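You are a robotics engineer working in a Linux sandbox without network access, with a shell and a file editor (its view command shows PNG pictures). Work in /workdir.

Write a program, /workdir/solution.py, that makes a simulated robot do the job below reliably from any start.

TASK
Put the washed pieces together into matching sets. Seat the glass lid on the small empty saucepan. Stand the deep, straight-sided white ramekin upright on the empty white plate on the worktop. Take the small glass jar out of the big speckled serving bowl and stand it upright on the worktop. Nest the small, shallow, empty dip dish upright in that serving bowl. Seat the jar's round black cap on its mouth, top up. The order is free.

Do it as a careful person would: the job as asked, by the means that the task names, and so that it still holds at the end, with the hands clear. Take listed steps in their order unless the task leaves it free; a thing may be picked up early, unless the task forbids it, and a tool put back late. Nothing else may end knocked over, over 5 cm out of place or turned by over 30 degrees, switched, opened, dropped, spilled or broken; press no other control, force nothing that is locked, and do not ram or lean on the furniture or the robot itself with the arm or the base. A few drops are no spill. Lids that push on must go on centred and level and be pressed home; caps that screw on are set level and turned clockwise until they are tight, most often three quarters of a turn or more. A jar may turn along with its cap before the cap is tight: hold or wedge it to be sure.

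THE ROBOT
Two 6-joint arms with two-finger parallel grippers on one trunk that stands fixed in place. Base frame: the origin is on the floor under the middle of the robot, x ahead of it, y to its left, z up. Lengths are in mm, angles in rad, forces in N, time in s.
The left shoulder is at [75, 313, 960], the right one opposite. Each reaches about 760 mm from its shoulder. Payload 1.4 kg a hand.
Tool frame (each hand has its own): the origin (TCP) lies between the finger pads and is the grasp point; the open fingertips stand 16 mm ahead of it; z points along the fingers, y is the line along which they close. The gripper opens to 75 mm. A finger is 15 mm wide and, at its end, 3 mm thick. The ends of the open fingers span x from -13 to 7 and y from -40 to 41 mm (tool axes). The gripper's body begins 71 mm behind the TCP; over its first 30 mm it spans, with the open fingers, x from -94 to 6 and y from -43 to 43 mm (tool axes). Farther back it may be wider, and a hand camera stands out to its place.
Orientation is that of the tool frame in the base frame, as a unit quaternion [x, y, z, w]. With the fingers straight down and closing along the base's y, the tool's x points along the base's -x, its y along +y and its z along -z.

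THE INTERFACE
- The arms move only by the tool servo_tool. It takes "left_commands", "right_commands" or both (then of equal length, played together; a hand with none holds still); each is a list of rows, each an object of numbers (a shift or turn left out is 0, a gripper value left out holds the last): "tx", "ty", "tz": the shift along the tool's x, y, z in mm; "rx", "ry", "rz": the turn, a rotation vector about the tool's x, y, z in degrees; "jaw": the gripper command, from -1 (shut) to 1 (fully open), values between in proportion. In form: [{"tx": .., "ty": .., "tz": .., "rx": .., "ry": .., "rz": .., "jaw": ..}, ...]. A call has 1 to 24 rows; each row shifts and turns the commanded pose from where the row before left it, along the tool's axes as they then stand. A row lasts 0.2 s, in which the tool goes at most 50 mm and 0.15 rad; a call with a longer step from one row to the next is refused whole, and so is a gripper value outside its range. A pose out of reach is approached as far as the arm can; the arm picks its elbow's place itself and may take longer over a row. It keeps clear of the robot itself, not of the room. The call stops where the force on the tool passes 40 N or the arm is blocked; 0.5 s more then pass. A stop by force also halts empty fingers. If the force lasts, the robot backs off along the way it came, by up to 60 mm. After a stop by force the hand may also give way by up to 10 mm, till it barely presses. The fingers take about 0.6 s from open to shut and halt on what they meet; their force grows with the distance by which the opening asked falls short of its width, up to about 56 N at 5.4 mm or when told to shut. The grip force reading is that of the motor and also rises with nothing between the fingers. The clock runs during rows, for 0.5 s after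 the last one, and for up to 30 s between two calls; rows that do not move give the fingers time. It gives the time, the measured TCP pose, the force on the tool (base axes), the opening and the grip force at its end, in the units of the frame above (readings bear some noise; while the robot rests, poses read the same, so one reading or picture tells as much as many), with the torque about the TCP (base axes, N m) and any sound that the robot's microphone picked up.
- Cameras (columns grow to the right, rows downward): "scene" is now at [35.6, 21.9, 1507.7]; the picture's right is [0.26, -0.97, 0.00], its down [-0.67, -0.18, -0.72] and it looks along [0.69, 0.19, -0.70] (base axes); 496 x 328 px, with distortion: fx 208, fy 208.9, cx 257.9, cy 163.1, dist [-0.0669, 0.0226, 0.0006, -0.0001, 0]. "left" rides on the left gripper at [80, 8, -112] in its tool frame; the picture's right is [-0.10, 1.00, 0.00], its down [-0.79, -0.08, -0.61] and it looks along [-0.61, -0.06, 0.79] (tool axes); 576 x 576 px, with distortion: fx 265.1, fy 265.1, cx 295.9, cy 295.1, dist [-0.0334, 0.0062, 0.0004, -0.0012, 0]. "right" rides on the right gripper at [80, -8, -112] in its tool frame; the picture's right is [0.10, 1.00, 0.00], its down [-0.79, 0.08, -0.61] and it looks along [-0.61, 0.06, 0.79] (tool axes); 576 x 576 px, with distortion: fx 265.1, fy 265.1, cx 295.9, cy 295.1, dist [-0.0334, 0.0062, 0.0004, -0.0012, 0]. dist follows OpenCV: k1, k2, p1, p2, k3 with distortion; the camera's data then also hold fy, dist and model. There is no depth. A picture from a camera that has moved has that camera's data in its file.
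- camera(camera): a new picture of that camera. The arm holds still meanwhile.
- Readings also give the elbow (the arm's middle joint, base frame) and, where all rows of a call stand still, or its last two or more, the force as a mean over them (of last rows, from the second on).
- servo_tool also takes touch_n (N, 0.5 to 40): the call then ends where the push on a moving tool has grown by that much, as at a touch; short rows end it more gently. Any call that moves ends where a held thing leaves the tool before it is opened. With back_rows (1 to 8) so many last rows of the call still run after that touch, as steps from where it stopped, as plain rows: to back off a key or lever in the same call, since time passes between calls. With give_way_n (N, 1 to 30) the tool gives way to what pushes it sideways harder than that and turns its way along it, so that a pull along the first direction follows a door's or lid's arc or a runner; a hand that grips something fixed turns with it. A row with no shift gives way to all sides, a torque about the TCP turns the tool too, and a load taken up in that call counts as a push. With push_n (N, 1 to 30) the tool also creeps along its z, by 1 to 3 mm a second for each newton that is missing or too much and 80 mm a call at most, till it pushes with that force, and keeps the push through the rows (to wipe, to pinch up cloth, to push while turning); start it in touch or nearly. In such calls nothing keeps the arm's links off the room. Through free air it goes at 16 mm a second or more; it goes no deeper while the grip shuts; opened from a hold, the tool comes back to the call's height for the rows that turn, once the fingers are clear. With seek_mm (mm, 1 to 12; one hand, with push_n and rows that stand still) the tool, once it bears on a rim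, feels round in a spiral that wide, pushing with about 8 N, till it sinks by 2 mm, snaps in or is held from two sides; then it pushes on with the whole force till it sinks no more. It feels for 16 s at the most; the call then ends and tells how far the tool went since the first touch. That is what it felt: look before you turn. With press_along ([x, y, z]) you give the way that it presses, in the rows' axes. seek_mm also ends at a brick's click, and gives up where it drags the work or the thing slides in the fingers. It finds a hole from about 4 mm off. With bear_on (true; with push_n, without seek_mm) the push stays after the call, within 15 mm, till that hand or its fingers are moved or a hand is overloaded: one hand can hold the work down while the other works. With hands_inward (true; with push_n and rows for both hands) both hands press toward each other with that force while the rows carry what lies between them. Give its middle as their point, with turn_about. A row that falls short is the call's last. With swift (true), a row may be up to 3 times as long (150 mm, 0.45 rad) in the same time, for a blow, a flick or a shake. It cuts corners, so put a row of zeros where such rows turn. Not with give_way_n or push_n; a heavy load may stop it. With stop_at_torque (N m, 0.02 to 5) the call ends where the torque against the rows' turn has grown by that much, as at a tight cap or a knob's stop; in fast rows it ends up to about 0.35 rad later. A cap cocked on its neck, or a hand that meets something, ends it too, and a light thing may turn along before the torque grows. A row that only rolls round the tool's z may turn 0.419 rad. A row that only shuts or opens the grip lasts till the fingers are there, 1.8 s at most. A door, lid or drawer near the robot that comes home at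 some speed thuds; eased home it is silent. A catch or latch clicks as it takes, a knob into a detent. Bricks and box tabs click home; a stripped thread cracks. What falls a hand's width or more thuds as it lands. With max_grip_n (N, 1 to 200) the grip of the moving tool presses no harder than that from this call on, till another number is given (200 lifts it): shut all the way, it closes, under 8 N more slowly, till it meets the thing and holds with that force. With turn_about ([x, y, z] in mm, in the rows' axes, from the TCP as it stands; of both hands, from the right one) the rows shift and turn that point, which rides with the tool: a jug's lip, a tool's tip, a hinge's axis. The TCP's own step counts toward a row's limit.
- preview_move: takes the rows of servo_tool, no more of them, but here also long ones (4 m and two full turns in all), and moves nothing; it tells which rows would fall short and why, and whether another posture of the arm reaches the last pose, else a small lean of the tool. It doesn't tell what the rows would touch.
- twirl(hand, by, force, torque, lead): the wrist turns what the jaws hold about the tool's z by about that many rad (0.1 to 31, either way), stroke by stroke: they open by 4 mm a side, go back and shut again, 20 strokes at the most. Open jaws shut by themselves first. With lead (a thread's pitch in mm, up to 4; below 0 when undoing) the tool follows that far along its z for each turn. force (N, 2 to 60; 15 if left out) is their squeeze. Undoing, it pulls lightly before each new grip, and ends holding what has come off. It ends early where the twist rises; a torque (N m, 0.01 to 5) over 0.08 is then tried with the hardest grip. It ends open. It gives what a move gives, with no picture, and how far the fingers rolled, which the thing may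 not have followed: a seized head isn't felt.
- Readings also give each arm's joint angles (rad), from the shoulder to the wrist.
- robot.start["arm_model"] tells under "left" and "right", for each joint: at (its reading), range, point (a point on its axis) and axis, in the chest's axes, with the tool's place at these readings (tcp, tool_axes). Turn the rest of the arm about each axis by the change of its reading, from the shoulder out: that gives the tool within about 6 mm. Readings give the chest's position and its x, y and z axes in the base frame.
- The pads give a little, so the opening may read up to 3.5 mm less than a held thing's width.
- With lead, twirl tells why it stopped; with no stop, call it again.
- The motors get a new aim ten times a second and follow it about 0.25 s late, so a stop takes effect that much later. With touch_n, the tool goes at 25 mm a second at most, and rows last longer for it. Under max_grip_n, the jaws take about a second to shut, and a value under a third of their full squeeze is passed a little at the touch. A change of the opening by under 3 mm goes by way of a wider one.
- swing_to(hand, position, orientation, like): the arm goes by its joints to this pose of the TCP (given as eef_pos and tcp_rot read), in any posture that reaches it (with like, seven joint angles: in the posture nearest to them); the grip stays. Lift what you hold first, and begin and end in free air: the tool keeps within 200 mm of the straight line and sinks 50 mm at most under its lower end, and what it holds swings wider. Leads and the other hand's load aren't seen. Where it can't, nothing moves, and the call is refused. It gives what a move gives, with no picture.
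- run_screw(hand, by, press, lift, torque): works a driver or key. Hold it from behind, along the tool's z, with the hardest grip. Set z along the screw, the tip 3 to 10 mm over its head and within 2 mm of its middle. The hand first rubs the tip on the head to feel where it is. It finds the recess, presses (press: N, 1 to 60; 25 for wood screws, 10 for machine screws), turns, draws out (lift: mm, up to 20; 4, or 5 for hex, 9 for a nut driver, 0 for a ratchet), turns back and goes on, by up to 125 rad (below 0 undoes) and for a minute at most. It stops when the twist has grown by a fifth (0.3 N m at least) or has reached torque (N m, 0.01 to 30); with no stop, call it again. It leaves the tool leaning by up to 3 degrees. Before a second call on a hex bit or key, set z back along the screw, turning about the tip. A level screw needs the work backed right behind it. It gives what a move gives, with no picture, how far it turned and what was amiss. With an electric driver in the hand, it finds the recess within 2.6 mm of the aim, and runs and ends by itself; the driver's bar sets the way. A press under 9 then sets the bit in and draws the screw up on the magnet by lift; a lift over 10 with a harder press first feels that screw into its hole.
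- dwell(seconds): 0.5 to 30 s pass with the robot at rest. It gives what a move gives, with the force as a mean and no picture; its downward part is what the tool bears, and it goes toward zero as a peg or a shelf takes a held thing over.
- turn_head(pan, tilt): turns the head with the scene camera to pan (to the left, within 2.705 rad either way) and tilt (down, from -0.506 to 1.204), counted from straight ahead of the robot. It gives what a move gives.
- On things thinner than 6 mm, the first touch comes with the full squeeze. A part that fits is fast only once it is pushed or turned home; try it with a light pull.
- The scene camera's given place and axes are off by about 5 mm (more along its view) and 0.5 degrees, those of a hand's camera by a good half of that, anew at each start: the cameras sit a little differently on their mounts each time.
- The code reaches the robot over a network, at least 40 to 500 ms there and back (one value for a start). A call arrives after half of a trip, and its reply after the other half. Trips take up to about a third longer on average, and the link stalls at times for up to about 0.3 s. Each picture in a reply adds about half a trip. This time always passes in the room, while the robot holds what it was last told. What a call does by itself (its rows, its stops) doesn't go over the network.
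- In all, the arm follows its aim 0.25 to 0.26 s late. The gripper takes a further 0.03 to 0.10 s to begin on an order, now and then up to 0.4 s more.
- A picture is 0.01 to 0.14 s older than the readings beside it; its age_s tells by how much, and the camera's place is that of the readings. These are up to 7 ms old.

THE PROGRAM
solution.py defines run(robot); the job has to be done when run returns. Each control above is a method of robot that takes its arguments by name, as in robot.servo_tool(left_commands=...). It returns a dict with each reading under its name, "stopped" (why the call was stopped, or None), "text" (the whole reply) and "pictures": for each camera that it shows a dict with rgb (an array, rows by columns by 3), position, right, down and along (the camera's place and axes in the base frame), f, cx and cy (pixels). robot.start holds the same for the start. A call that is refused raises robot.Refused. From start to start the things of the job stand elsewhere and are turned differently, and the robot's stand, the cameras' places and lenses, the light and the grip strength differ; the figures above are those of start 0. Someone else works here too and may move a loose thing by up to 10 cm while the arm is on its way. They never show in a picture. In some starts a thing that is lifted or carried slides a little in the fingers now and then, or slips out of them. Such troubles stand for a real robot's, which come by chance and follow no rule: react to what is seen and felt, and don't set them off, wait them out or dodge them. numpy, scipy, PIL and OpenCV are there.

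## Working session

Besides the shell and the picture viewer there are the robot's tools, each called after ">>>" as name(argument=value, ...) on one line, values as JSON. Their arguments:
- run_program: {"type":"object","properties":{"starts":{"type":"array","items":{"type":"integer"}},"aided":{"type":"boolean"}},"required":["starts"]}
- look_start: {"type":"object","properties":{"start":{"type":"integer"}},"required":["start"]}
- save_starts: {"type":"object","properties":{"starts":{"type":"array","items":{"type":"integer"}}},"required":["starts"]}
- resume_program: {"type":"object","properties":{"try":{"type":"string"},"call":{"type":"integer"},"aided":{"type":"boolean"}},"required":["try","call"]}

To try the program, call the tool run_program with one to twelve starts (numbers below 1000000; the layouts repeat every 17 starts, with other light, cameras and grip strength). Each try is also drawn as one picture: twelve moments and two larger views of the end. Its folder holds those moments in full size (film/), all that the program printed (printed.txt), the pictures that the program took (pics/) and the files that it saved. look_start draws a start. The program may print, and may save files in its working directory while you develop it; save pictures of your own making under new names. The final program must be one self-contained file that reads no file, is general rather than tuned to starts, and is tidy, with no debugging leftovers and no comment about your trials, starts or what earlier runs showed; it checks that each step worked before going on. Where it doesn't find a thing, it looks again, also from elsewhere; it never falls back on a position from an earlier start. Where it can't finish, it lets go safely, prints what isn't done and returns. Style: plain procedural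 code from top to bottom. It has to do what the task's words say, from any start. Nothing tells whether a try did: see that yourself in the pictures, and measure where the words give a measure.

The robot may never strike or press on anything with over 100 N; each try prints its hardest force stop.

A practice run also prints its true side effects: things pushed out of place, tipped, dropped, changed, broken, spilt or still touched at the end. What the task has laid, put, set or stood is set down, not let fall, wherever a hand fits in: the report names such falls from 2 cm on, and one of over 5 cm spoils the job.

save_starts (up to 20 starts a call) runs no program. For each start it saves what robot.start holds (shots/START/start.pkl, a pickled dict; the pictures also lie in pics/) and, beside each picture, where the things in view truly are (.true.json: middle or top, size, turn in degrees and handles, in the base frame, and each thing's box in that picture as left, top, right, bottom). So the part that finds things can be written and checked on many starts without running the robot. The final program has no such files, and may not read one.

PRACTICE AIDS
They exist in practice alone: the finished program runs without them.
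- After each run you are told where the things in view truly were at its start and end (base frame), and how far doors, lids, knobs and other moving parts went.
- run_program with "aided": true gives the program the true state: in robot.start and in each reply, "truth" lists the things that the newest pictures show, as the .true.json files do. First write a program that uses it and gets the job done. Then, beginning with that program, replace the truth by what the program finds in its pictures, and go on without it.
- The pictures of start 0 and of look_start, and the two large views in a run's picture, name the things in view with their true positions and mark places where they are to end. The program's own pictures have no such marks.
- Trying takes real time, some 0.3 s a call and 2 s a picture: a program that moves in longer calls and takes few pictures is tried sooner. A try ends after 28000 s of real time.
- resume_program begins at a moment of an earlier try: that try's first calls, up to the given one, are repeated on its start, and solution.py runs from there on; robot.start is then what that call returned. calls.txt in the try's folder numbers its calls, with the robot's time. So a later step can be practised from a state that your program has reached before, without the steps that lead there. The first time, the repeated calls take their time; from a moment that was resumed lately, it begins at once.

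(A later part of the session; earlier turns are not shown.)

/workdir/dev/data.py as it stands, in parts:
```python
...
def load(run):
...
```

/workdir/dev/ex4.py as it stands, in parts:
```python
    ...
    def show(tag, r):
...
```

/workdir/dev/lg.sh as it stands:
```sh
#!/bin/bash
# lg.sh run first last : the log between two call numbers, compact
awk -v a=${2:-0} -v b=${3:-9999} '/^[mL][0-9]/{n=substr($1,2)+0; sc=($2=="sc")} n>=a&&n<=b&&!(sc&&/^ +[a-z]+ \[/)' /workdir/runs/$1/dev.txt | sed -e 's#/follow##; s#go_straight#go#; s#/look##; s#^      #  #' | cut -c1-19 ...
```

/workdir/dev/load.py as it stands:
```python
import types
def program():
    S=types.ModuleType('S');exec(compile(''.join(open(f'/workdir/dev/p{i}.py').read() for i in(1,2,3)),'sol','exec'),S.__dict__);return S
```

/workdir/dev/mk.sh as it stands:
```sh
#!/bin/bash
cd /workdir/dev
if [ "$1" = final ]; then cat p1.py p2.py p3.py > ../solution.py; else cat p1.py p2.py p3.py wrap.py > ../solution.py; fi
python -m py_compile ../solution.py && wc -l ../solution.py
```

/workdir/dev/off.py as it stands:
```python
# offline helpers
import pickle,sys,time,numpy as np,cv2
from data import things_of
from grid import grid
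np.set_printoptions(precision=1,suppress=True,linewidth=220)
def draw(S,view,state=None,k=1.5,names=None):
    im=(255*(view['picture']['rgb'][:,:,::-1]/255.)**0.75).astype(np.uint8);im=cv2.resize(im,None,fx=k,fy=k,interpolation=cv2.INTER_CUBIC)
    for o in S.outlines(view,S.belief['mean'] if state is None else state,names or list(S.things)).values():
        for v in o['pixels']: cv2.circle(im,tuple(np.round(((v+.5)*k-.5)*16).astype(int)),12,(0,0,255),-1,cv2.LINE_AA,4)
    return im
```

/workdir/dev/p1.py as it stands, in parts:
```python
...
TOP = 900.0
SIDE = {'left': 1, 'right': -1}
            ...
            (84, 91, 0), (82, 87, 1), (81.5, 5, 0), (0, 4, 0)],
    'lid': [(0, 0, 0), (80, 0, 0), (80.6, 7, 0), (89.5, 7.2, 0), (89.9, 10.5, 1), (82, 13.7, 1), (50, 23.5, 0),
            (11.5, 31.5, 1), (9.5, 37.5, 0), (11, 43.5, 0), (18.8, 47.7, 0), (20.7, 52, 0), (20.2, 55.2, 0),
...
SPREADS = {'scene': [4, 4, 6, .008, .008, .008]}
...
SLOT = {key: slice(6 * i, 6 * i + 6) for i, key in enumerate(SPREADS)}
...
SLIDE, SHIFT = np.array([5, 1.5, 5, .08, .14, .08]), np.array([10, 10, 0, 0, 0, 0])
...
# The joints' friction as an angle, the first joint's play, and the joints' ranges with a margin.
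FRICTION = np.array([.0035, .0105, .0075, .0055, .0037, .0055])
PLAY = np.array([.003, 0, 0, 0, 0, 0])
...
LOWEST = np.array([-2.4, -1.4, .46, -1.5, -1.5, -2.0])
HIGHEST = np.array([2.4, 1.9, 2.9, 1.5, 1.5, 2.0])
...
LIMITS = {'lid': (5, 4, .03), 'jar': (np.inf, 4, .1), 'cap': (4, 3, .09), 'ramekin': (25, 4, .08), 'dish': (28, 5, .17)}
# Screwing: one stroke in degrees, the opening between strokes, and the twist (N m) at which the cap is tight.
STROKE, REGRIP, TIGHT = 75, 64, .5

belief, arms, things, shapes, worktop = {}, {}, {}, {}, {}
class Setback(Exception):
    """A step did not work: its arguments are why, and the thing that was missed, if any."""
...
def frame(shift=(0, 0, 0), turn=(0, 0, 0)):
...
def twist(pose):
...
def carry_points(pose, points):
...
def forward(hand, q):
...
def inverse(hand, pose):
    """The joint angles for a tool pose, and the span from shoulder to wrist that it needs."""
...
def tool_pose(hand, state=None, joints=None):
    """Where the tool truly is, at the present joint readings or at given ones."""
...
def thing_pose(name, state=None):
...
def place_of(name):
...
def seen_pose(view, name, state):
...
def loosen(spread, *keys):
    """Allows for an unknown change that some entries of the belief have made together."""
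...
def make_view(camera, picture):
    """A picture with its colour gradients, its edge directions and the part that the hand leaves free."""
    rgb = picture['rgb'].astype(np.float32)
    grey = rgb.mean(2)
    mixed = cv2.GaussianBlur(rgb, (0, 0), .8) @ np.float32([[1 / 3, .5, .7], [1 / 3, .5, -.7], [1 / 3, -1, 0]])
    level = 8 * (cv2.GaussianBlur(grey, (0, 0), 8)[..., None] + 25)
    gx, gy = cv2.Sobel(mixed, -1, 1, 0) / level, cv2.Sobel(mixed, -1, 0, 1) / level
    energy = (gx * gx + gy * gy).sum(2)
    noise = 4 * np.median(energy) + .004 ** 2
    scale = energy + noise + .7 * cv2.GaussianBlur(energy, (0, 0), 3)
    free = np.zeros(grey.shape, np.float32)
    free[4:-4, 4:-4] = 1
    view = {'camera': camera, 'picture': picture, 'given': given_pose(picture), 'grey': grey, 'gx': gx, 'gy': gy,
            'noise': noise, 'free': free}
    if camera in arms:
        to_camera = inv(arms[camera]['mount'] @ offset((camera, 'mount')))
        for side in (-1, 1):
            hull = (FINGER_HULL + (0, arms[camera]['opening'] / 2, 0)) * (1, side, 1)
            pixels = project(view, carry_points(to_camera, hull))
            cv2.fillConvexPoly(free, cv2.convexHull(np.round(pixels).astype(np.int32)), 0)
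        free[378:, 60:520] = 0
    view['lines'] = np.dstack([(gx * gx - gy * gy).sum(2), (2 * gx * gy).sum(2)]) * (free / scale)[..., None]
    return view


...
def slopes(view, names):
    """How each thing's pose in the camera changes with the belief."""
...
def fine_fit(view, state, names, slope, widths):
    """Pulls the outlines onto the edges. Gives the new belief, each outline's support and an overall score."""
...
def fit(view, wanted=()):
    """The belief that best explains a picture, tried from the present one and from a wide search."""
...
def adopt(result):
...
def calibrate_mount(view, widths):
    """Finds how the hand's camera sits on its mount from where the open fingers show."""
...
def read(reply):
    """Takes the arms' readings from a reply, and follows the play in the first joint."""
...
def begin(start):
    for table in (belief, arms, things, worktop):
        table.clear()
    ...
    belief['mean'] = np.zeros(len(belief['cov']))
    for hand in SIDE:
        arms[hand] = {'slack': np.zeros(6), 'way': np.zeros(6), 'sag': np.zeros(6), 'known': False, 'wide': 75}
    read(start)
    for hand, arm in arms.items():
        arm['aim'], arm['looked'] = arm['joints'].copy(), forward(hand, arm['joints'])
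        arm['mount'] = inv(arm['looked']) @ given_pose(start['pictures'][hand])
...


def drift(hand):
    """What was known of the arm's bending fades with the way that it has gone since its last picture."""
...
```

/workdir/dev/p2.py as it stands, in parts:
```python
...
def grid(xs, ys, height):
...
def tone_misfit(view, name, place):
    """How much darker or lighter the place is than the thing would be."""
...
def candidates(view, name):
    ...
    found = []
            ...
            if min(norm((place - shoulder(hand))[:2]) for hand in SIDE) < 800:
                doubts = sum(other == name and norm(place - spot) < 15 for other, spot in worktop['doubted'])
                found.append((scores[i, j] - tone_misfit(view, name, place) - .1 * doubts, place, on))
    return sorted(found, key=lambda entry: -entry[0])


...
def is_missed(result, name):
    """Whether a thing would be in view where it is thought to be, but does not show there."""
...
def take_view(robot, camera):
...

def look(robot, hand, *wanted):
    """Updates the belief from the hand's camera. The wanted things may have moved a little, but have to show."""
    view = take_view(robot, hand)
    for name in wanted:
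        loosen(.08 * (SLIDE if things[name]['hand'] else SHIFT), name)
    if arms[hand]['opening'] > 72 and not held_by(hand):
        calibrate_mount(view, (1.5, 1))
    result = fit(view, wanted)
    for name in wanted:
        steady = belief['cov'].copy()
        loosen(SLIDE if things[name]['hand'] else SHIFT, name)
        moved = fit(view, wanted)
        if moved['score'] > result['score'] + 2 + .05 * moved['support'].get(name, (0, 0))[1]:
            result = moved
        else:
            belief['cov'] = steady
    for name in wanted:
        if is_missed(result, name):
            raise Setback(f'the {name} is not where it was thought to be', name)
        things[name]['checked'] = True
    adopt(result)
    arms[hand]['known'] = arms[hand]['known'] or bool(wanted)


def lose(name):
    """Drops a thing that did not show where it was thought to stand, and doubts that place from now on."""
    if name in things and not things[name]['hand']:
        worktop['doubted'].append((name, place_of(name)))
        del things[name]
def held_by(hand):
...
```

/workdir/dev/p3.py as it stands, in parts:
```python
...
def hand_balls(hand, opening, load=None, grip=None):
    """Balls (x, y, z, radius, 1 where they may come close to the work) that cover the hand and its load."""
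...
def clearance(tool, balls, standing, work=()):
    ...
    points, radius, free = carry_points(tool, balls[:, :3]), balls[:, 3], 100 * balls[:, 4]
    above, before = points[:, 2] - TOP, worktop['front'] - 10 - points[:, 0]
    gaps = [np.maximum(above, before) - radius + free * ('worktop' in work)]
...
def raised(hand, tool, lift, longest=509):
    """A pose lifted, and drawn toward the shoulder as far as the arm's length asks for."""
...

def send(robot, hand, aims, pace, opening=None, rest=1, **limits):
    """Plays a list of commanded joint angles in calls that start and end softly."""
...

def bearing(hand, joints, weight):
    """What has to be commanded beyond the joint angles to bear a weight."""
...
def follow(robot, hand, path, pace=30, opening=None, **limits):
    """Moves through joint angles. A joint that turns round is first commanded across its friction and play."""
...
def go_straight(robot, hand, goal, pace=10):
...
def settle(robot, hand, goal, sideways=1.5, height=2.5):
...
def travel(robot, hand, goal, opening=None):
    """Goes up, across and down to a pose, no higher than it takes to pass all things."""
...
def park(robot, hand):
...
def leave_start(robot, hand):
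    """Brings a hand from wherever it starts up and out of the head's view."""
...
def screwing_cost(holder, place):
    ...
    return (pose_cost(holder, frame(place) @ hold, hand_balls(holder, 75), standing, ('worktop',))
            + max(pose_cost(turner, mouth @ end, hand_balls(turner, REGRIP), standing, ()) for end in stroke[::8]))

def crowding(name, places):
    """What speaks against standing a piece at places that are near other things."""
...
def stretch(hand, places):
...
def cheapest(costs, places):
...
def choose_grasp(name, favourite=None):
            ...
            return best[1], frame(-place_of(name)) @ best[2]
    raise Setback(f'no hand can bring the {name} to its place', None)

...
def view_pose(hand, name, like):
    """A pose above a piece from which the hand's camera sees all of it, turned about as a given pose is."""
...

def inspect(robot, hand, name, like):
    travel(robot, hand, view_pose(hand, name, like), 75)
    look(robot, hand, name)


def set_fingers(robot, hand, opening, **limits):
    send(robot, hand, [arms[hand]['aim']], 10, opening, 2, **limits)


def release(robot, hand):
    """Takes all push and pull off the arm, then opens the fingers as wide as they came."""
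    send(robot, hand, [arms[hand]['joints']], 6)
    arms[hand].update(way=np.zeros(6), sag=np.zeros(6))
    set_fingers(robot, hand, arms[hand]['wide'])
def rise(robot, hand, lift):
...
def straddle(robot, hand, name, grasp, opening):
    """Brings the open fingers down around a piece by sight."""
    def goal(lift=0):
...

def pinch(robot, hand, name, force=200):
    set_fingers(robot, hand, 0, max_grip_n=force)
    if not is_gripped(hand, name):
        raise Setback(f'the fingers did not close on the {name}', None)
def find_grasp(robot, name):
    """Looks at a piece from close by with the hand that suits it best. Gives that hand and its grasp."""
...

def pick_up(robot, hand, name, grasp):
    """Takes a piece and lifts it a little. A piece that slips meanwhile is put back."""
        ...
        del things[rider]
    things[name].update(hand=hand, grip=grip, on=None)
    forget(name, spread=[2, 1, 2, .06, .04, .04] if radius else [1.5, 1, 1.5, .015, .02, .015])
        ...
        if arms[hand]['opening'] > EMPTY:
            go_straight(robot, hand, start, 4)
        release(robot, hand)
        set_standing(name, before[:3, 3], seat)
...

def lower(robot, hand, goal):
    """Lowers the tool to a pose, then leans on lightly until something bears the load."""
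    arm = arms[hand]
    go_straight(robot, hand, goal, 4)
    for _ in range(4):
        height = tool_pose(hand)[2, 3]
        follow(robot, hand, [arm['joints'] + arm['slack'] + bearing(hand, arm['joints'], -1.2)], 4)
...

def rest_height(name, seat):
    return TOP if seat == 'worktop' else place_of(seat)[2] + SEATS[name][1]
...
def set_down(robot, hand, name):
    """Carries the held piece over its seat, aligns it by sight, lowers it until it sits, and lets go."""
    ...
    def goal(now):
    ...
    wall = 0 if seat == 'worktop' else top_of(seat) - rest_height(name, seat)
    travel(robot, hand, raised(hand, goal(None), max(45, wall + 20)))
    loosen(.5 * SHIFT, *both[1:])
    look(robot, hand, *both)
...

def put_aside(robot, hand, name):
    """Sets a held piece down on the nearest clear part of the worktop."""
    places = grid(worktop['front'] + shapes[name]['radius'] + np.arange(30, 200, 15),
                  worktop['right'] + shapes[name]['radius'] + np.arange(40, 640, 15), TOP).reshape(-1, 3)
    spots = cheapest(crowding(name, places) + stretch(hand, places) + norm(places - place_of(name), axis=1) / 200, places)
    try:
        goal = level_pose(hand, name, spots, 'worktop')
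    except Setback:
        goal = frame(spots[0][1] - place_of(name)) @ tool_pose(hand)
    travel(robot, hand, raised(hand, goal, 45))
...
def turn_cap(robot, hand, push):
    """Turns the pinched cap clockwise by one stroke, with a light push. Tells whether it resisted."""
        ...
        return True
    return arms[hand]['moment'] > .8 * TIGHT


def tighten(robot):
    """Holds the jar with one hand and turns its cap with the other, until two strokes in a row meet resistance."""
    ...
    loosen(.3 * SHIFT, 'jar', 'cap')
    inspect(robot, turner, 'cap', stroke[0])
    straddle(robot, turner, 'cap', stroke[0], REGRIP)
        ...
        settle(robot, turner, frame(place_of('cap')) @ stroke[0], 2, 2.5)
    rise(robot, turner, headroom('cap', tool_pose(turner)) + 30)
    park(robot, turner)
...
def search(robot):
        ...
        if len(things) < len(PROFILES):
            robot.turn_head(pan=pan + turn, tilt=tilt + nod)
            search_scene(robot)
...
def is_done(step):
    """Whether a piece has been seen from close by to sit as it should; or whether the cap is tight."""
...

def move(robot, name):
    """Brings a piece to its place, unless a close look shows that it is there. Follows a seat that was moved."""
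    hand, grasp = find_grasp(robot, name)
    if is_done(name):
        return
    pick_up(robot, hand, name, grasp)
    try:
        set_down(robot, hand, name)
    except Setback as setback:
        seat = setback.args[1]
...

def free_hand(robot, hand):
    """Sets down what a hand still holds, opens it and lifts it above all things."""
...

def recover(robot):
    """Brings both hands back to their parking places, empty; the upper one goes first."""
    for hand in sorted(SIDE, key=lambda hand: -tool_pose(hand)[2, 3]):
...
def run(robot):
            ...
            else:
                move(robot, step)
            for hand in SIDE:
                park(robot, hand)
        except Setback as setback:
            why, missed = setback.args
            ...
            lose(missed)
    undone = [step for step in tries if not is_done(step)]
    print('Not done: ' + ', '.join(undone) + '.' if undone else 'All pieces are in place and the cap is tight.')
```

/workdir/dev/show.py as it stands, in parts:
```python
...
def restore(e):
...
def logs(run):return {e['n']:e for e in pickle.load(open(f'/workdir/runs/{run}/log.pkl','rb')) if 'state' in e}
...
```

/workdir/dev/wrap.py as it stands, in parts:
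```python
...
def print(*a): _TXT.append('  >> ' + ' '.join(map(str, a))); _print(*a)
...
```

```bash
cd /workdir/dev; export OMP_NUM_THREADS=1; python rel.py 016_start10 right ramekin 103 125 | cut -c1-150; python rel.py 016_start10 right ramekin 169 181 | cut -c1-150
```

```text
103 servo_ t233.3 rows 9 [ 463.6 -206.7  984.6] true-read [ 16.4 -42.3 -28.6] intool [ 21.6 -44.7  20.4] tilt 0 F[0.6, 0.1, -5.0] M[0.07, -0.05, 0.01]
104 camera tNone rows 0 [ 463.6 -206.7  984.6] true-read [ 16.4 -42.3 -28.6] intool [ 21.6 -44.7  20.4] tilt 0 cam [  80.9   -8.4 -112.1] age 0.103
105 servo_ t237.6 rows 13 [ 663.4 -158.6 1003.6] true-read [  9.6 -43.4 -47.6] intool [ 41.7 -42.6  26.2] tilt 3 F[-12.4, -2.7, -7.0] M[0.1, -0.1, -0.
106 camera tNone rows 0 [ 663.4 -158.6 1003.6] true-read [ 11.6 -43.4 -39.6] intool [ 34.5 -43.6  22.3] tilt 1 cam [  80.8   -7.6 -111.9] age 0.095
107 servo_ t240.8 rows 5 [ 660.1 -167.  1021.5] true-read [ 12.9 -39.  -32.5] intool [ 27.5 -39.7  20.3] tilt 0 F[-3.4, -0.8, -4.3] M[0.14, -0.02, -0.
108 servo_ t243.4 rows 9 [ 672.8 -164.4  982.6] true-read [ 14.2 -40.6 -30.6] intool [ 25.4 -41.9  19.6] tilt 0 F[-4.0, -0.6, -1.9] M[0.07, 0.04, 0.03
109 camera tNone rows 0 [ 672.8 -164.4  982.6] true-read [ 14.2 -40.6 -30.6] intool [ 25.4 -41.9  19.6] tilt 0 cam [  80.8   -7.7 -112.2] age 0.089
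110 servo_ t247.3 rows 10 [ 637.9 -170.9 1048.5] true-read [ 14.1 -40.1 -32.5] intool [ 26.4 -41.6  20.9] tilt 1 F[2.3, 1.1, -3.8] M[0.03, -0.07, -0.0
111 servo_ t251.5 rows 17 [ 515.7 -441.3 1090.6] true-read [ -9.7 -33.7 -28.6] intool [ 20.4 -34.8  20.5] tilt 9 F[5.0, -1.0, 1.3] M[0.06, -0.07, 0.02
112 servo_ t255.6 rows 17 [ 237.6 -555.8 1091.2] true-read [-31.6  -5.2 -26.2] intool [ 25.1 -28.9  15.7] tilt 19 F[3.4, -2.9, 0.0] M[-0.01, -0.13, 0.
113 camera tNone rows 0 [ 237.6 -555.8 1091.2] true-read [-31.6  -5.2 -26.2] intool [ 25.1 -28.9  15.7] tilt 19 F[3.4, -2.9, 0.0] M[-0.01, -0.13, 0.02
114 servo_ t260.3 rows 16 [ 498.7 -442.3 1094.3] true-read [ -6.7 -36.7 -28.3] intool [ 20.3 -37.3  19.7] tilt 10 F[-1.0, -0.6, -1.2] M[0.08, 0.04, -0
115 servo_ t264.2 rows 16 [ 619.4 -175.4 1060.2] true-read [ 24.6 -35.6 -30.2] intool [ 25.3 -41.5  20.6] tilt 4 F[-14.6, -1.4, -9.6] M[0.07, -0.08, -
116 servo_ t266.6 rows 8 [ 647.  -168.7 1009.7] true-read [ 23.  -36.3 -31.7] intool [ 27.1 -41.4  20.1] tilt 3 F[-6.2, -1.1, -4.3] M[0.08, 0.09, -0.0
117 camera tNone rows 0 [ 647.  -168.7 1009.7] true-read [ 23.  -35.3 -31.7] intool [ 26.7 -40.6  20.5] tilt 3 cam [  80.5   -7.5 -112. ] age 0.098
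118 servo_ t269.6 rows 5 [ 637.  -172.2 1010.4] true-read [ 23.  -36.8 -30.4] intool [ 26.2 -41.1  20.8] tilt 1 F[8.8, 0.2, 0.8] M[0.1, 0.1, 0.01]
119 servo_ t271.9 rows 8 [ 644.9 -171.3  970.6] true-read [ 24.1 -36.7 -29.6] intool [ 24.4 -42.   21.1] tilt 1 F[5.6, 0.2, 0.3] M[0.09, 0.09, -0.01]
120 servo_ t273.9 rows 6 [ 645.8 -170.9  989.7] true-read [ 24.2 -36.1 -29.7] intool [ 25.  -41.2  21.3] tilt 1 F[7.2, 0.7, -0.3] M[0.05, 0.05, 0.03]
121 servo_ t275.8 rows 6 [ 645.9 -171.   977. ] true-read [ 24.1 -37.  -29. ] intool [ 24.6 -42.   20.5] tilt 1 F[2.6, 0.4, 0.8] M[0.1, 0.01, 0.01]
122 camera tNone rows 0 [ 645.9 -171.   977. ] true-read [ 24.1 -37.  -29. ] intool [ 24.6 -42.   20.5] tilt 1 cam [  80.6   -7.3 -112.1] age 0.114
123 servo_ t279.8 rows 10 [ 644.  -170.1  960.3] true-read [ 25.  -36.9 -30.3] intool [ 24.4 -42.7  22.1] tilt 1 F[10.9, 1.2, 0.9] M[0.05, 0.07, 0.0]
124 servo_ t282.3 rows 9 [ 644.6 -169.3  957.4] true-read [ 25.4 -36.7 -28.4] intool [ 22.9 -43.   20.7] tilt 0 F[-8.6, -0.8, -1.7] M[0.09, -0.06, 0.0
125 camera tNone rows 0 [ 644.6 -169.3  957.4] true-read [ 25.4 -36.7 -28.4] intool [ 22.9 -43.   20.7] tilt 0 cam [  80.3   -7.6 -112.2] age 0.092
169 servo_ t375.5 rows 10 [ 548.  -281.6  983.4] true-read [ -2.  -41.4 -32.4] intool [ 25.4 -41.2  20.6] tilt 2 F[0.5, 0.7, -5.2] M[0.02, -0.08, 0.01
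170 camera tNone rows 0 [ 548.  -281.6  983.4] true-read [ -2.  -41.4 -32.4] intool [ 25.4 -41.2  20.6] tilt 2 cam [  80.9   -8.1 -111.7] age 0.113
171 servo_ t378.6 rows 7 [ 546.3 -281.2 1045. ] true-read [ -2.3 -40.8 -32. ] intool [ 25.3 -40.6  20. ] tilt 3 F[-0.5, -0.1, -4.5] M[0.06, -0.11, -0.
172 servo_ t381.5 rows 11 [ 662.3 -162.2 1048.1] true-read [ 13.7 -42.8 -34.1] intool [ 32.6 -41.8  19.3] tilt 1 F[-14.9, -3.8, -7.7] M[0.12, -0.09, -
173 servo_ t383.6 rows 7 [ 667.3 -162.8 1004.7] true-read [ 15.7 -41.2 -32.7] intool [ 29.3 -41.4  20.9] tilt 1 F[8.4, 1.4, -0.4] M[0.06, 0.08, 0.01]
174 camera tNone rows 0 [ 667.3 -162.8 1004.7] true-read [ 15.7 -41.2 -32.7] intool [ 29.3 -41.4  20.9] tilt 1 cam [  80.9   -7.9 -112.1] age 0.111
175 servo_ t386.4 rows 4 [ 667.9 -167.7 1005.8] true-read [ 15.1 -38.3 -32.8] intool [ 28.7 -38.7  21.2] tilt 0 F[5.6, 1.4, -1.1] M[0.03, 0.04, -0.01]
176 servo_ t388.6 rows 7 [ 666.3 -163.8  978. ] true-read [ 16.7 -41.2 -33. ] intool [ 29.  -41.9  21.7] tilt 0 F[8.4, 0.6, -0.3] M[0.09, 0.11, 0.04]
177 camera tNone rows 0 [ 666.3 -163.8  978. ] true-read [ 16.7 -41.2 -33. ] intool [ 29.  -41.9  21.7] tilt 0 cam [  80.9   -7.9 -111.8] age 0.098
178 servo_ t392.9 rows 12 [ 667.1 -168.   964.1] true-read [ 15.9 -38.  -31.1] intool [ 26.9 -38.9  20.6] tilt 0 F[2.9, 0.9, 0.2] M[0.05, 0.04, -0.01]
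179 servo_ t394.8 rows 6 [ 666.2 -169.2  960.8] true-read [ 15.8 -37.8 -30.8] intool [ 26.6 -38.7  20.6] tilt 1 F[3.3, 1.8, 0.5] M[0.02, 0.06, -0.08]
180 servo_ t396.7 rows 6 [ 666.6 -168.3  959.8] true-read [ 16.4 -38.7 -30.8] intool [ 26.5 -39.7  20.9] tilt 0 F[-1.1, 0.9, -0.4] M[0.04, -0.08, -0.0
181 camera tNone rows 0 [ 666.6 -168.3  959.8] true-read [ 16.4 -38.7 -30.8] intool [ 26.5 -39.7  20.9] tilt 0 cam [  80.6   -8.  -112. ] age 0.103
```

```bash
cd /workdir/dev; export OMP_NUM_THREADS=1; ./lg.sh 016_start10 311 327 | sed 's/tighten.//' | cut -c1-130; python show.py k=1.0 016_start10 316 322 332;  cat t9.py | head -40
```

```text
m312 t667 r inspect/travel [463 -70 1083] short[6.6 8.5 1.8] F[-6 -2 -6] o74.9/0 M-0.03
L313 ri inspect/look d2/0.5 jar 0.41/95 cap* 0.62/47 lid 0.42/197 gain [-0] | cap [466.2 -43.7 979.0] t0.7 err[-0.7 -4.7 -0.8] tt0
m314 t670 r straddle/travel [472 -48 1035] short[13.2 5.6 4.6] F[-5 -3 -5] o64.0/0 M0.02
m315 t672 r straddle/go [464 -49 1010] short[-2.5 0.1 -8.2] F[-0 1 -2] o64.0/0 M-0.05
L316 ri straddle/look d4/0.2 cap* 0.68/58 lid 0.41/157 gain [-2] | cap [465.0 -42.8 979.0] t0.2 err[-2.0 -3.8 -0.8] tt0 yaw -75.0 
m317 t675 r straddle/settle/go [464 -49 1023] short[-0.8 -0.6 4.3] F[-3 -1 -5] o64.0/0 M0.03
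m318 t676 r straddle/settle/go [459 -51 1016] short[-6.0 -2.2 -2.5] F[6 2 1] o64.0/0 M-0.02
m319 t678 r straddle/settle/go [459 -51 1018] short[-5.5 -2.9 0.2] F[5 2 1] o64.0/0 M0.00
m320 t680 r straddle/settle/go [462 -50 1016] short[-2.2 -2.5 -2.2] F[-7 -4 -4] o64.0/0 M0.02
m321 t682 r straddle/go [459 -51 1009] short[-6.0 -2.6 17.0] F[4 2 6] o64.0/0 M-0.11
L322 ri straddle/look d1/0.2 jar 0.42/127 cap* 0.67/54 lid 0.34/146 gain [-5] | cap [465.6 -42.8 979.0] t0.2 err[-1.4 -3.8 -0.8] t
m323 t685 r straddle/settle/go [467 -47 973] short[1.6 2.0 -18.8] F[1 1 0] o64.0/0 M0.01
m324 t687 r straddle/settle/go [465 -50 999] short[-0.5 -1.1 7.1] F[6 2 3] o64.0/0 M0.05
m325 t689 r straddle/settle/go [465 -51 985] short[-0.3 -2.0 -6.4] F[-6 -2 -3] o64.0/0 M-0.02
m326 t691 r straddle/settle/go [467 -48 997] short[1.4 1.0 5.0] F[6 2 2] o64.0/0 M0.00
m327 t693 r pinch/set_fingers [466 -47 999] short[0.5 1.3 7.0] F[6 2 2] o49.9/23 M0.08
from off import *
from load import program
from scipy.spatial.distance import cdist
S=program()
d=pickle.load(open('../shots/0/start.pkl','rb'));S.begin(d)
O={'left':'right','right':'left'}
def poses(holder,f=30,mid=90,half=35,tilt=25):
    facing=-f*S.SIDE[holder]
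    hold=S.tool_frame((0,0,27),facing,85)@S.frame((0,0,-4))
    g=S.holds('cap')[(tilt-15)//5][1]
    return hold,[S.frame((0,0,76),(0,0,np.radians(facing+mid*S.SIDE[holder]+h)))@g for h in np.linspace(half,-half,9)]
# hand-hand gaps
for tilt in(15,25,35):
  for op in(64,75):
    hold,_=poses('left');A=S.hand_balls('left',59);Ap=S.carry_points(hold,A[:,:3]);out=[]
    for rel in range(20,181,15):
        t=poses('left',30,rel,0,tilt)[1][0];B=S.hand_balls('right',op)
        out.append((cdist(Ap,S.carry_points(t,B[:,:3]))-A[:,3,None]-B[:,3]).min())
    print(tilt,op,np.round(out))
for dx in(-50,0,50):
    S.worktop.update(front=355+dx,right=-600)
    for y in(-200,-150,-100,-50,0,50):
        p=S.frame((355+dx+60,y,900));hold,st=poses('left')
        q,sp=S.joints_for('left',p@hold)
        c=S.pose_cost('left',p@hold,S.hand_balls('left',75),{},('worktop',))
        g=S.clearance(p@hold,S.hand_balls('left',75),{},('worktop',))
        print(dx,y,'hold',np.round(q,2).tolist(),round(sp),round(c,1),round(g),'| turn',[(round(S.joints_for('right',p@t)[1]),np.round(S.joints_for('right',p@t)[0][3:],1).tolist(),round(S.pose_cost('right',p@t,S.hand_balls('right',64),{},()),1)) for t in(st[0],st[-1])])
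print()
for dx in(-50,0,50):
    S.worktop.update(front=355+dx,right=-600)
    for y in(-250,-200,-150,-100,-50,0,50):
        p=S.frame((355+dx+60,y,900));hold,st=poses('left',30,82,37,30)
        print(dx,y,[(round(S.joints_for('right',p@t)[1]),np.round(S.joints_for('right',p@t)[0][3:],1).tolist(),float(round(S.pose_cost('right',p@t,S.hand_balls('right',64),{},()),1))) for t in(st[0],st[-1])])
```

View /tmp/a.png

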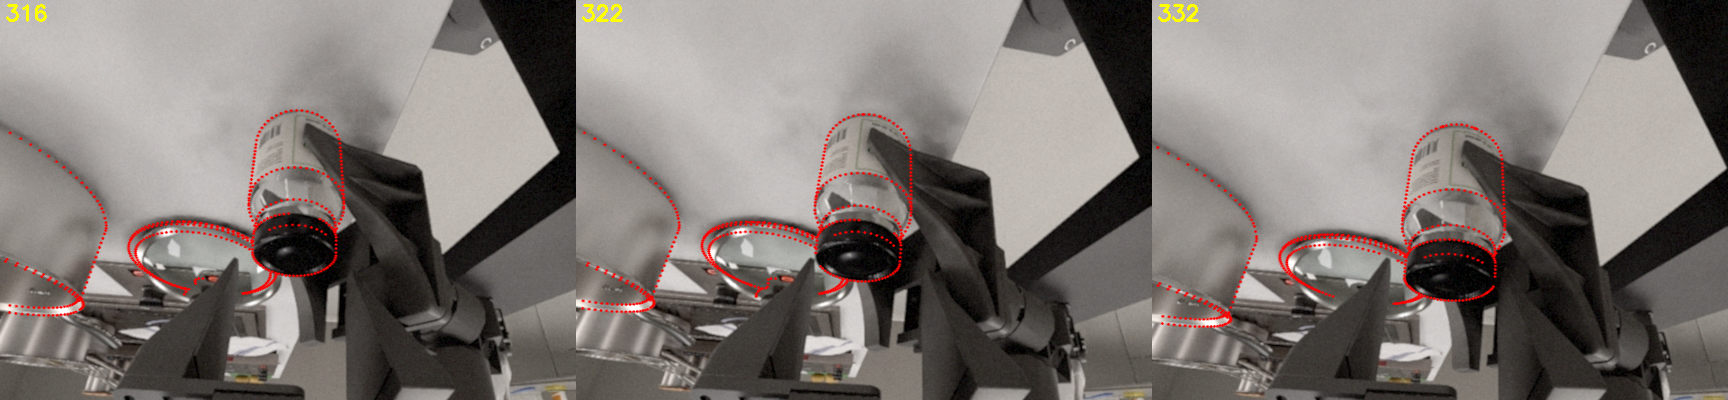

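```bash
cd /workdir/dev; export OMP_NUM_THREADS=1; cat > t11.py <<'E'
# lag (commanded - measured) change on reversals of short moves, per joint
from off import *
from load import program
S=program()
for run in sys.argv[1:]:
    L=pickle.load(open(f'/workdir/runs/{run}/log.pkl','rb'))
    def q(rep,h):
        a=rep[h+'_joint angles'];f=-S.SIDE[h]
        return np.array([f*a[0],a[1],a[3],a[4],f*(np.pi/2-a[5]),f*a[6]])
    st=pickle.load(open(f"../shots/{run.split('start')[1]}/start.pkl",'rb'))
    for h in S.SIDE:
        cmd=S.forward(h,q(st,h));prev=None;R=[[] for _ in range(6)]
        for e in L:
            if e['call']!='servo_tool':continue
            rows=e['kw'].get(h+'_commands')
            if e['rep']['stopped']:cmd=S.forward(h,q(e['rep'],h));prev=None;continue
            if not rows:continue
            for r in rows:cmd=cmd@S.frame([r.get(k,0) for k in('tx','ty','tz')],np.radians([r.get(k,0) for k in('rx','ry','rz')]))
            c=S.inverse(h,cmd)[0];m=q(e['rep'],h)
            if prev is not None:
                dm=m-prev[1];way=np.where(abs(dm)>.002,np.sign(dm),0)
                short=np.linalg.norm((S.forward(h,m)-S.forward(h,prev[1]))[:3,3])<30 and abs(e['rep'][h+'_opening']-prev[3])<1 and e['rep'][h+'_grip_force']<5
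                for j in range(6):
                    if short and way[j]*prev[2][j]<0:R[j].append(((c-m)-(prev[0]-prev[1]))[j]*way[j]/2)
            else:way=np.zeros(6)
            prev=(c,m,way,e['rep'][h+'_opening'])
        print(run,h[0],' | '.join((f"{len(r)}: "+' '.join(f'{1e3*x:.1f}' for x in np.percentile(r,[20,50,80]))) if r else '-' for r in R))
print(S.FRICTION*1e3)
E
python t11.py 015_start8 016_start0 016_start6 016_start10 014_start3 011_start5
```

```text
015_start8 l 2: 1.7 2.0 2.4 | 5: 5.8 7.0 11.3 | 2: 9.5 10.9 12.3 | 3: 5.1 6.0 8.3 | 2: 3.6 5.2 6.7 | 4: 3.5 4.2 4.6
015_start8 r 4: 1.9 2.5 2.9 | 2: 7.0 7.4 7.8 | 7: -3.6 8.3 10.1 | 4: -0.4 2.6 5.2 | 2: 3.7 3.8 3.9 | 8: 2.9 3.5 4.1
016_start0 l 1: -0.1 -0.1 -0.1 | 3: 8.2 9.6 11.8 | 4: 8.8 10.0 10.9 | 1: -2.7 -2.7 -2.7 | 3: 1.2 3.1 3.2 | 3: 2.9 3.0 3.4
016_start0 r 6: 2.2 2.9 3.6 | 7: 8.2 9.2 11.8 | 4: 3.3 4.2 6.6 | 6: 0.9 1.9 5.3 | 6: 0.2 1.9 3.6 | 7: 2.8 3.9 4.8
016_start6 l 5: 3.6 4.0 4.4 | 12: 6.8 8.3 9.3 | 11: 5.2 5.6 5.8 | 10: 1.8 3.8 5.0 | 7: 2.2 3.0 3.6 | 10: 2.6 4.7 4.9
016_start6 r 6: 2.6 3.4 4.2 | 5: 8.3 12.0 12.4 | 8: -6.3 6.3 10.1 | 6: -6.3 0.8 4.9 | 4: 3.0 4.2 4.9 | 3: 2.8 3.1 3.7
016_start10 l 11: 2.1 2.6 3.0 | 14: -0.4 11.0 13.0 | 11: 5.2 6.5 9.2 | 8: 5.0 6.8 10.1 | 7: 1.9 2.1 3.5 | 13: 3.4 4.7 5.5
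016_start10 r 18: 1.8 2.8 3.1 | 16: 6.4 9.8 11.3 | 13: -4.3 2.1 10.0 | 10: 0.2 5.6 11.0 | 14: 2.1 3.2 4.8 | 22: 3.0 4.0 4.8Traceback (most recent call last):
  File "/workdir/dev/t11.py", line 6, in <module>
    L=pickle.load(open(f'/workdir/runs/{run}/log.pkl','rb'))
                  ~~~~^^^^^^^^^^^^^^^^^^^^^^^^^^^^^^^^^^^^^
FileNotFoundError: [Errno 2] No such file or directory: '/workdir/runs/014_start3/log.pkl'
```

```bash
cd /workdir/dev; for i in 1 2 3; do cp p$i.py p$i.bak; done; cat > ed.py <<'E'
def rep(s,a,b):
    assert s.count(a)==1,(s.count(a),a)
    return s.replace(a,b)
def edit(f,*pairs):
    s=open(f).read()
    for a,b in zip(pairs[::2],pairs[1::2]):s=rep(s,a,b)
    open(f,'w').write(s)
def between(f,a,b):
    s=open(f).read();i=s.index(a);return s[i:s.index(b,i)]
E
python - <<'E'
from ed import *
edit('p1.py',
"'lid': [(0, 0, 0), (80, 0, 0),","'lid': [(0, 0, 0), (80, 0, 1),",
"[.0035, .0105, .0075, .0055, .0037, .0055]","[.0028, .0085, .005, .0035, .003, .0037]",
"""# Screwing: one stroke in degrees, the opening between strokes, and the twist (N m) at which the cap is tight.
STROKE, REGRIP, TIGHT = 75, 64, .5""","""# Screwing: one stroke in degrees, and the rise of the twist (N m) at which the cap is tight.
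STROKE, TIGHT = 75, .3""")
edit('p2.py',
"""                doubts = sum(other == name and norm(place - spot) < 15 for other, spot in worktop['doubted'])
                found.append((scores[i, j] - tone_misfit(view, name, place) - .1 * doubts, place, on))
""","""                doubts = sum(other == name and norm(place - spot) < 15 for other, spot in worktop['doubted'])
                expected = on == 'jar' and worktop['capped']
                found.append((scores[i, j] - tone_misfit(view, name, place) - .1 * doubts + .25 * expected, place, on))
""",
"""    if camera in arms:
        drift(camera)
""","""    if camera in arms:
        read(robot.dwell(seconds=.8))  # the soft arm sways on after its motors have stopped
        drift(camera)
""",
between('p2.py',"def look(","def lose("),'''def look(robot, hand, *wanted):
    """Updates the belief from the hand's camera. The wanted things may have moved a little, but have to show."""
    view = take_view(robot, hand)
    for name in wanted:
        loosen(.08 * (SLIDE if things[name]['hand'] else SHIFT), name)
    if arms[hand]['opening'] > 72 and not held_by(hand):
        calibrate_mount(view, (1.5, 1))
    result, steady = fit(view, wanted), belief['cov'].copy()
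    for name in wanted:
        kept = belief['cov'].copy()
        loosen(SLIDE if things[name]['hand'] else SHIFT, name)
        moved = fit(view, wanted)
        if moved['score'] > result['score'] + 2 + .05 * moved['support'].get(name, (0, 0))[1]:
            result = moved
        else:
            belief['cov'] = kept
    missed = [name for name in wanted if is_missed(result, name)]
    if missed:
        belief['cov'] = steady
        for part in ('joints', 'tool'):
            loosen(.3 * np.array(SPREADS[hand, part]), (hand, part))
        raise Setback(f'the {missed[-1]} is not where it was thought to be', missed[-1])
    adopt(result)
    arms[hand]['known'] = arms[hand]['known'] or bool(wanted)
    return result['support']


''')
edit('p3.py',
between('p3.py',"def send(","def bearing("),'''def steps_along(hand, aims):
    poses = [forward(hand, aim) for aim in aims]
    return np.array([twist(inv(a) @ b) for a, b in zip(poses, poses[1:])])


def send(robot, hand, aims, pace, opening=None, rest=1, **limits):
    """Plays a list of commanded joint angles in calls that start and end softly. The pace is in mm a row."""
    arm = arms[hand]
    aims = np.array([arm['aim'], *np.clip(aims, LOWEST - .06, HIGHEST + .06)])
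    steps = steps_along(hand, aims)
    rows_needed = np.max([norm(steps[:, :3], axis=1) / pace, norm(steps[:, 3:], axis=1) / .11,
                          abs(np.diff(aims[:, :4], axis=0)).max(1) * 280 / pace], axis=0)
    run = np.r_[0, np.cumsum(rows_needed + 1e-6)]
    calls = int(np.ceil(run[-1] / 20))
    eased = np.cumsum(np.convolve(np.ones(int(np.ceil(run[-1] / calls))), np.ones(3)))
    for call in range(calls):
        marks = (call + np.r_[0, eased] / eased[-1]) * run[-1] / calls
        path = np.stack([np.interp(marks, run, column) for column in aims.T], 1)
        rows = [dict(zip(('tx', 'ty', 'tz', 'rx', 'ry', 'rz'), map(float, [*step[:3], *np.degrees(step[3:])])))
                for step in [*steps_along(hand, path), *np.zeros((rest, 6))]]
        if opening is not None:
            rows[0]['jaw'] = opening / 37.5 - 1
            arm['wide'] = opening or arm['wide']
        try:
            reply = robot.servo_tool(**{hand + '_commands': rows}, **limits)
        except robot.Refused as refusal:
            raise Setback(f'a move of the {hand} arm was refused: {refusal}', None)
        read(reply)
        arm['aim'] = path[-1]
        if reply['stopped'] or 'out of reach' in reply['text']:
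            for halted in arms.values() if reply['stopped'] else [arm]:
                halted.update(aim=halted['joints'].copy(), way=np.zeros(6), sag=np.zeros(6))
            raise Setback(f"the {hand} arm stopped: {reply['stopped'] or 'out of reach'}", None)


''',
"hand_balls(turner, REGRIP)","hand_balls(turner, 75)",
between('p3.py',"def inspect(","def release("),'''def inspect(robot, hand, name, like):
    """Looks at a standing piece from close by."""
    travel(robot, hand, view_pose(hand, name, like), 75)
    if look(robot, hand, name).get(name, (0, 0))[1] < 20:
        raise Setback(f'the {name} does not show', name)
    things[name]['checked'] = True


def set_fingers(robot, hand, opening):
    send(robot, hand, [arms[hand]['aim']], 10, opening, 2)


''',
"""def pinch(robot, hand, name, force=200):
    set_fingers(robot, hand, 0, max_grip_n=force)
""","""def pinch(robot, hand, name):
    set_fingers(robot, hand, 0)
""",
"""def pick_up(robot, hand, name, grasp):""",'''def lean_down(robot, hand, below, steps):
    """Leans on lightly, step by step, until something bears the hand below a given height."""
    arm = arms[hand]
    for _ in range(steps):
        height = tool_pose(hand)[2, 3]
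        follow(robot, hand, [arm['joints'] + arm['slack'] + bearing(hand, arm['joints'], -1.2)], 4)
        if height - 2.5 < tool_pose(hand)[2, 3] < below:
            break


def pick_up(robot, hand, name, grasp):''',
"things[name].update(hand=hand, grip=grip, on=None)","things[name].update(hand=hand, grip=grip, on=None, at=before[:3, 3])",
"""            go_straight(robot, hand, start, 4)
""","""            lean_down(robot, hand, np.inf, 12)
""",
between('p3.py',"def lower(","def rest_height("),'''def lower(robot, hand, goal):
    go_straight(robot, hand, goal, 4)
    lean_down(robot, hand, goal[2, 3] + 3, 4)


''',
"""    travel(robot, hand, raised(hand, goal(None), max(45, wall + 20)))
""","""    final = goal(None)
    travel(robot, hand, raised(hand, frame(final[:3, 2] * (-60, -60, 0)) @ final, max(45, wall + 20)))
""",
between('p3.py',"def put_aside(","    try:\n        goal = level_pose"),'''def put_aside(robot, hand, name):
    """Sets a held piece down on the worktop: where it came from, or else on the nearest clear part."""
    radius, spots = shapes[name]['radius'], [(0, things[name]['at'])]
    if things[name]['at'][2] > TOP + 3:
        places = grid(worktop['front'] + radius + np.arange(25, 71, 15),
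                      worktop['right'] + np.arange(radius + 30, 690 - radius, 15), TOP).reshape(-1, 3)
        far = norm(places - place_of(name), axis=1) / 200
        spots = cheapest(np.minimum(crowding(name, places), 1000) + stretch(hand, places) + far, places)
''',
between('p3.py',"    return arms[hand]['moment'] >","def tighten("),"""    return arms[hand]['moment'] > 1.5 * TIGHT


""",
between('p3.py',"    inspect(robot, turner, 'cap', stroke[0])","    rise(robot, turner,"),"""    apart = stroke[0] if holder == 'left' else stroke[-1]
    inspect(robot, turner, 'cap', apart)
    straddle(robot, turner, 'cap', apart, 75)
    resisted = 0
    for count in range(9):
        go_straight(robot, turner, frame(place_of('cap')) @ stroke[0])
        settle(robot, turner, frame(place_of('cap')) @ stroke[0], 2, 2.5)
        pinch(robot, turner, 'cap')
        resisted = resisted + 1 if turn_cap(robot, turner, 2 if count < 5 else 6) else 0
        release(robot, turner)
        loosen(.4 * SHIFT, 'jar', 'cap')
        loosen([0, 0, 1, .01, .01, 0], 'cap')
        if resisted == 2:
            worktop['tight'] = True
            break
        go_straight(robot, turner, frame(place_of('cap')) @ apart)
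        look(robot, turner, 'cap')
""",
between('p3.py',"def move(","def free_hand("),'''def move(robot, name):
    """Brings a piece to its place, unless a close look shows that it is there."""
    hand, grasp = find_grasp(robot, name)
    if not is_done(name):
        pick_up(robot, hand, name, grasp)
        set_down(robot, hand, name)


''',
"robot.turn_head(pan=pan + turn, tilt=tilt + nod)","robot.turn_head(pan=pan + turn, tilt=min(tilt + nod, 1.2))",
"raise Setback(f'no hand can bring the {name} to its place', None)","raise Setback(f'no hand can bring the {name} to its place', name)",
"""    for hand in SIDE:
        leave_start(robot, hand)
    for _ in range(5 * len(tries)):
        try:
""","""    for hand in SIDE:
        leave_start(robot, hand)
    for _ in range(5 * len(tries)):
        try:
""")
E
grep -n "REGRIP\|is_missed\|checked" p*.py; cat t5.py
```

```text
p1.py:207:    things[name] = {'hand': None, 'at': np.array(place, float), 'grip': np.eye(4), 'on': on, 'checked': False}
p2.py:102:def is_missed(result, name):
p2.py:133:        kept = [name for name, thing in things.items() if thing['hand'] or not is_missed(result, name)]
p2.py:157:    missed = [name for name in wanted if is_missed(result, name)]
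p3.py:343:    things[name]['checked'] = True
p3.py:598:    if step not in things or things[step]['hand'] or not things[step]['checked']:
from off import *
from load import program
from lays import layout
S=program()
for s in map(int,sys.argv[1:]):
    d=pickle.load(open(f'../shots/{s}/start.pkl','rb'));S.begin(d);T=layout(s)[0]
    S.worktop.update(front=T['bowl'][0]-630+355,right=T['bowl'][1]+125-245)
    for k,p in T.items():S.set_standing(k,p,'bowl' if k=='jar' else None)
    line=f'{s}:';t0=time.time()
    for name in('lid','ramekin','jar','dish','cap'):
        try:
            h,g=S.choose_grasp(name);spots,seat=S.goal_spots(name)
            b=S.hand_balls(h,S.PINCHES[name][3],name,np.linalg.inv(g))
            c,tool=S.slanted_pose(h,name,g,spots,seat,S.SLANTS[name]);P=tool@np.linalg.inv(g);spot=P[:3,3]
            g1=S.clearance(S.frame(S.place_of(name))@g,S.hand_balls(h,S.PINCHES[name][3]),S.obstacles(),(name,'worktop'))
            g2=S.clearance(tool,b,S.obstacles(name),(seat,))
            line+=f" {name[:3]} {h[0]} t{np.degrees(np.arccos(-g[2,2]/np.hypot(g[2,2],g[2,0]))):.0f} s{np.degrees(np.arccos(min(1,P[2,2]))):.0f} L{S.joints_for(h,tool)[1]:.0f} g{g1:.0f}/{g2:.0f} c{c:.0f}"+(f' @{spot[1]:.0f}' if name=='jar' else '')+' |'
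            S.set_standing(name,spot,None if name=='jar' else seat)
        except S.Setback as e:line+=f' {name} FAIL |'
    print(line,[round(float(S.screwing_cost(h,S.place_of('jar'))),1) for h in S.SIDE],f'{time.time()-t0:.0f}s',flush=True)
```

```bash
cd /workdir/dev; python - <<'E'
from ed import *
edit('p2.py',
"""        raise Setback(f'the {missed[-1]} is not where it was thought to be', missed[-1])
""","""        name = missed[-1]
        raise Setback(f'the {name} is not where it was thought to be', None if things[name]['hand'] else name)
""")
edit('p3.py',
"worktop['front'] - 10 - points[:, 0]","worktop.get('front', 0) - 10 - points[:, 0]",
"""    final = goal(None)
    travel(robot, hand, raised(hand, frame(final[:3, 2] * (-60, -60, 0)) @ final, max(45, wall + 20)))
""","""    final = goal(None)
    stand_back = frame(final[:3, 2] * (-60, -60, 0) * (seat == 'pan'))  # so that both sides of its rim show
    travel(robot, hand, raised(hand, stand_back @ final, max(45, wall + 20)))
""",
"""            lean_down(robot, hand, np.inf, 12)
""","""            go_straight(robot, hand, raised(hand, start, 20, 511), 4)
            lean_down(robot, hand, np.inf, 6)
""",
"""    for hand in SIDE:
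        leave_start(robot, hand)
    for _ in range(5 * len(tries)):
        try:
""","""    for turn in range(5 * len(tries)):
        try:
            for hand in SIDE:
                (park if turn else leave_start)(robot, hand)
""",
"""                move(robot, step)
            for hand in SIDE:
                park(robot, hand)
""","""                move(robot, step)
""",
"""    undone = [step""","""    recover(robot)
    undone = [step""")
E
./mk.sh; export OMP_NUM_THREADS=1; python - <<'E'
from show import *
L=logs('016_start10')
for n in (15,18,31,35,39):
    e=L[n];v=restore(e);w=e['wanted']
    for name in w:S.loosen(S.SLIDE if S.things[name]['hand'] else S.SHIFT,name)
    r=S.fit(v,w);print(n,{k:np.round(r['support'][k],2).tolist() for k in w},[np.round(S.carry_points(S.thing_pose(k,r['mean']),np.array([0,0,S.shapes[k]['height']/2]))-e['true'][k][0],1).tolist() for k in w])
E
```

```text
1446 ../solution.py
15 {'lid': [0.75, 291.59]} [[-1.0, -10.3, 1.9]]
18 {'lid': [0.73, 291.33], 'pan': [0.7, 203.0]} [[-2.9, -7.7, -0.0], [11.2, -12.8, -2.2]]
31 {'lid': [0.47, 338.54], 'pan': [0.7, 211.0]} [[14.9, -15.9, -3.2], [4.7, -10.2, -2.1]]
35 {'lid': [0.53, 347.23], 'pan': [0.46, 335.91]} [[10.4, -13.4, -1.5], [4.4, -7.5, -2.2]]
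39 {'lid': [0.58, 124.0], 'pan': [0.74, 135.34]} [[7.4, -8.5, 0.1], [-2.1, -8.3, -2.2]]
```

```bash
cd /workdir/dev; export OMP_NUM_THREADS=1; python rel.py 016_start10 left 'small saucepan lid' 15 39 | awk '{print $1,$2,$0}' | grep -o '^[0-9]* [a-z]*\|intool.*tilt [0-9]*' | paste - - | awk 'NR%2==1'; python - <<'E'
from show import *
L=logs('016_start10')
e=L[31];v=restore(e);w=e['wanted']
def err(m):return np.round(S.carry_points(S.thing_pose('lid',m),np.array([0,0,29]))-e['true']['lid'][0],1)
print('prior',err(S.belief['mean']),np.round(S.belief['mean'][S.SLOT['lid']],3),np.round(np.sqrt(np.diag(S.belief['cov']))[S.SLOT['lid']],3))
S.loosen(S.SLIDE,'lid');names=list(S.things);sl=S.slopes(v,names);rng=np.random.default_rng(0);out=[]
for i in range(24):
    st=S.belief['mean'].copy();st[S.SLOT['lid']]+=S.SLIDE*rng.standard_normal(6)
    r=S.fine_fit(v,st,names,sl,(2.5,1.5,.9));out.append((round(r['score']),np.round(r['support']['lid'],2).tolist(),err(r['mean']).tolist(),np.round(r['mean'][S.SLOT['lid']],2).tolist()))
for o in sorted(out)[::-1][:8]:print(o)
E
```

```text
15 camera	intool [29.1  6.6  9.3] tilt 1
17 servo	intool [32.7  3.  10.3] tilt 0
19 servo	intool [32.7  6.2 10.9] tilt 1
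21 servo	intool [34.9  2.4 10.5] tilt 0
23 servo	intool [34.3  6.4 11.4] tilt 0
25 servo	intool [33.3  6.4 11.5] tilt 2
27 servo	intool [28.6  3.8  8.6] tilt 59
29 servo	intool [27.9  4.7  9.5] tilt 28
31 camera	intool [32.2  4.9 11.1] tilt 2
33 servo	intool [33.   3.1 11.7] tilt 6
35 camera	intool [33.9  3.4 12. ] tilt 5
37 servo	intool [32.   2.9 11. ] tilt 4
39 camera	intool [31.5  2.8 10.8] tilt 4
prior [-2.4 -4.5 -0.6] [ 0.3  0.2 -0.7  0.   0.  -0. ] [5.1 1.6 5.1 0.1 0.1 0.1]
(274, [0.48, 266.57], [-3.2, -2.9, 10.8], [-10.64, 0.98, -4.07, -0.01, -0.01, -0.02])
(273, [0.34, 372.03], [3.8, -4.5, 2.1], [-1.56, 0.42, 0.97, -0.01, -0.16, 0.07])
(264, [0.44, 266.41], [-3.8, -3.6, 10.6], [-10.19, 0.29, -4.92, 0.0, -0.04, -0.02])
(264, [0.41, 284.87], [-1.7, -4.0, 5.2], [-4.42, -0.1, -3.88, 0.0, -0.12, 0.02])
(263, [0.4, 286.66], [-1.5, -3.3, -3.1], [3.04, 1.95, -0.97, -0.02, -0.03, -0.05])
(262, [0.41, 280.92], [4.4, -5.0, 4.3], [-4.53, -0.14, 2.85, -0.0, -0.09, 0.08])
(260, [0.43, 269.03], [-1.7, -1.6, 11.9], [-11.96, 2.22, -3.07, -0.03, 0.0, 0.0])
(257, [0.38, 288.32], [4.0, -3.8, -2.0], [1.34, 2.31, 3.82, -0.03, -0.04, 0.0])
```

```bash
cd /workdir/dev; export OMP_NUM_THREADS=1; python - <<'E'
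from show import *
L=logs('016_start10');ims=[]
for n in (18,31):
    e=L[n];v=restore(e);ims.append(draw(S,v,S.belief['mean'],1.3)[:520])
    print(np.round(S.twist(S.seen_pose(v,'lid',S.belief['mean'])),2),np.round(S.belief['mean'][S.SLOT['left','mount']],3))
grid(ims,'/tmp/a.png',2)
E
```

```text
[ -6.8 -49.6 110.7  -0.9  -0.5  -1.2] [ 0.7 -1.   2.8  0.  -0.   0. ]
[ -6.7 -49.6 110.8  -0.9  -0.5  -1.2] [ 0.8 -1.   2.8  0.  -0.   0. ]
```

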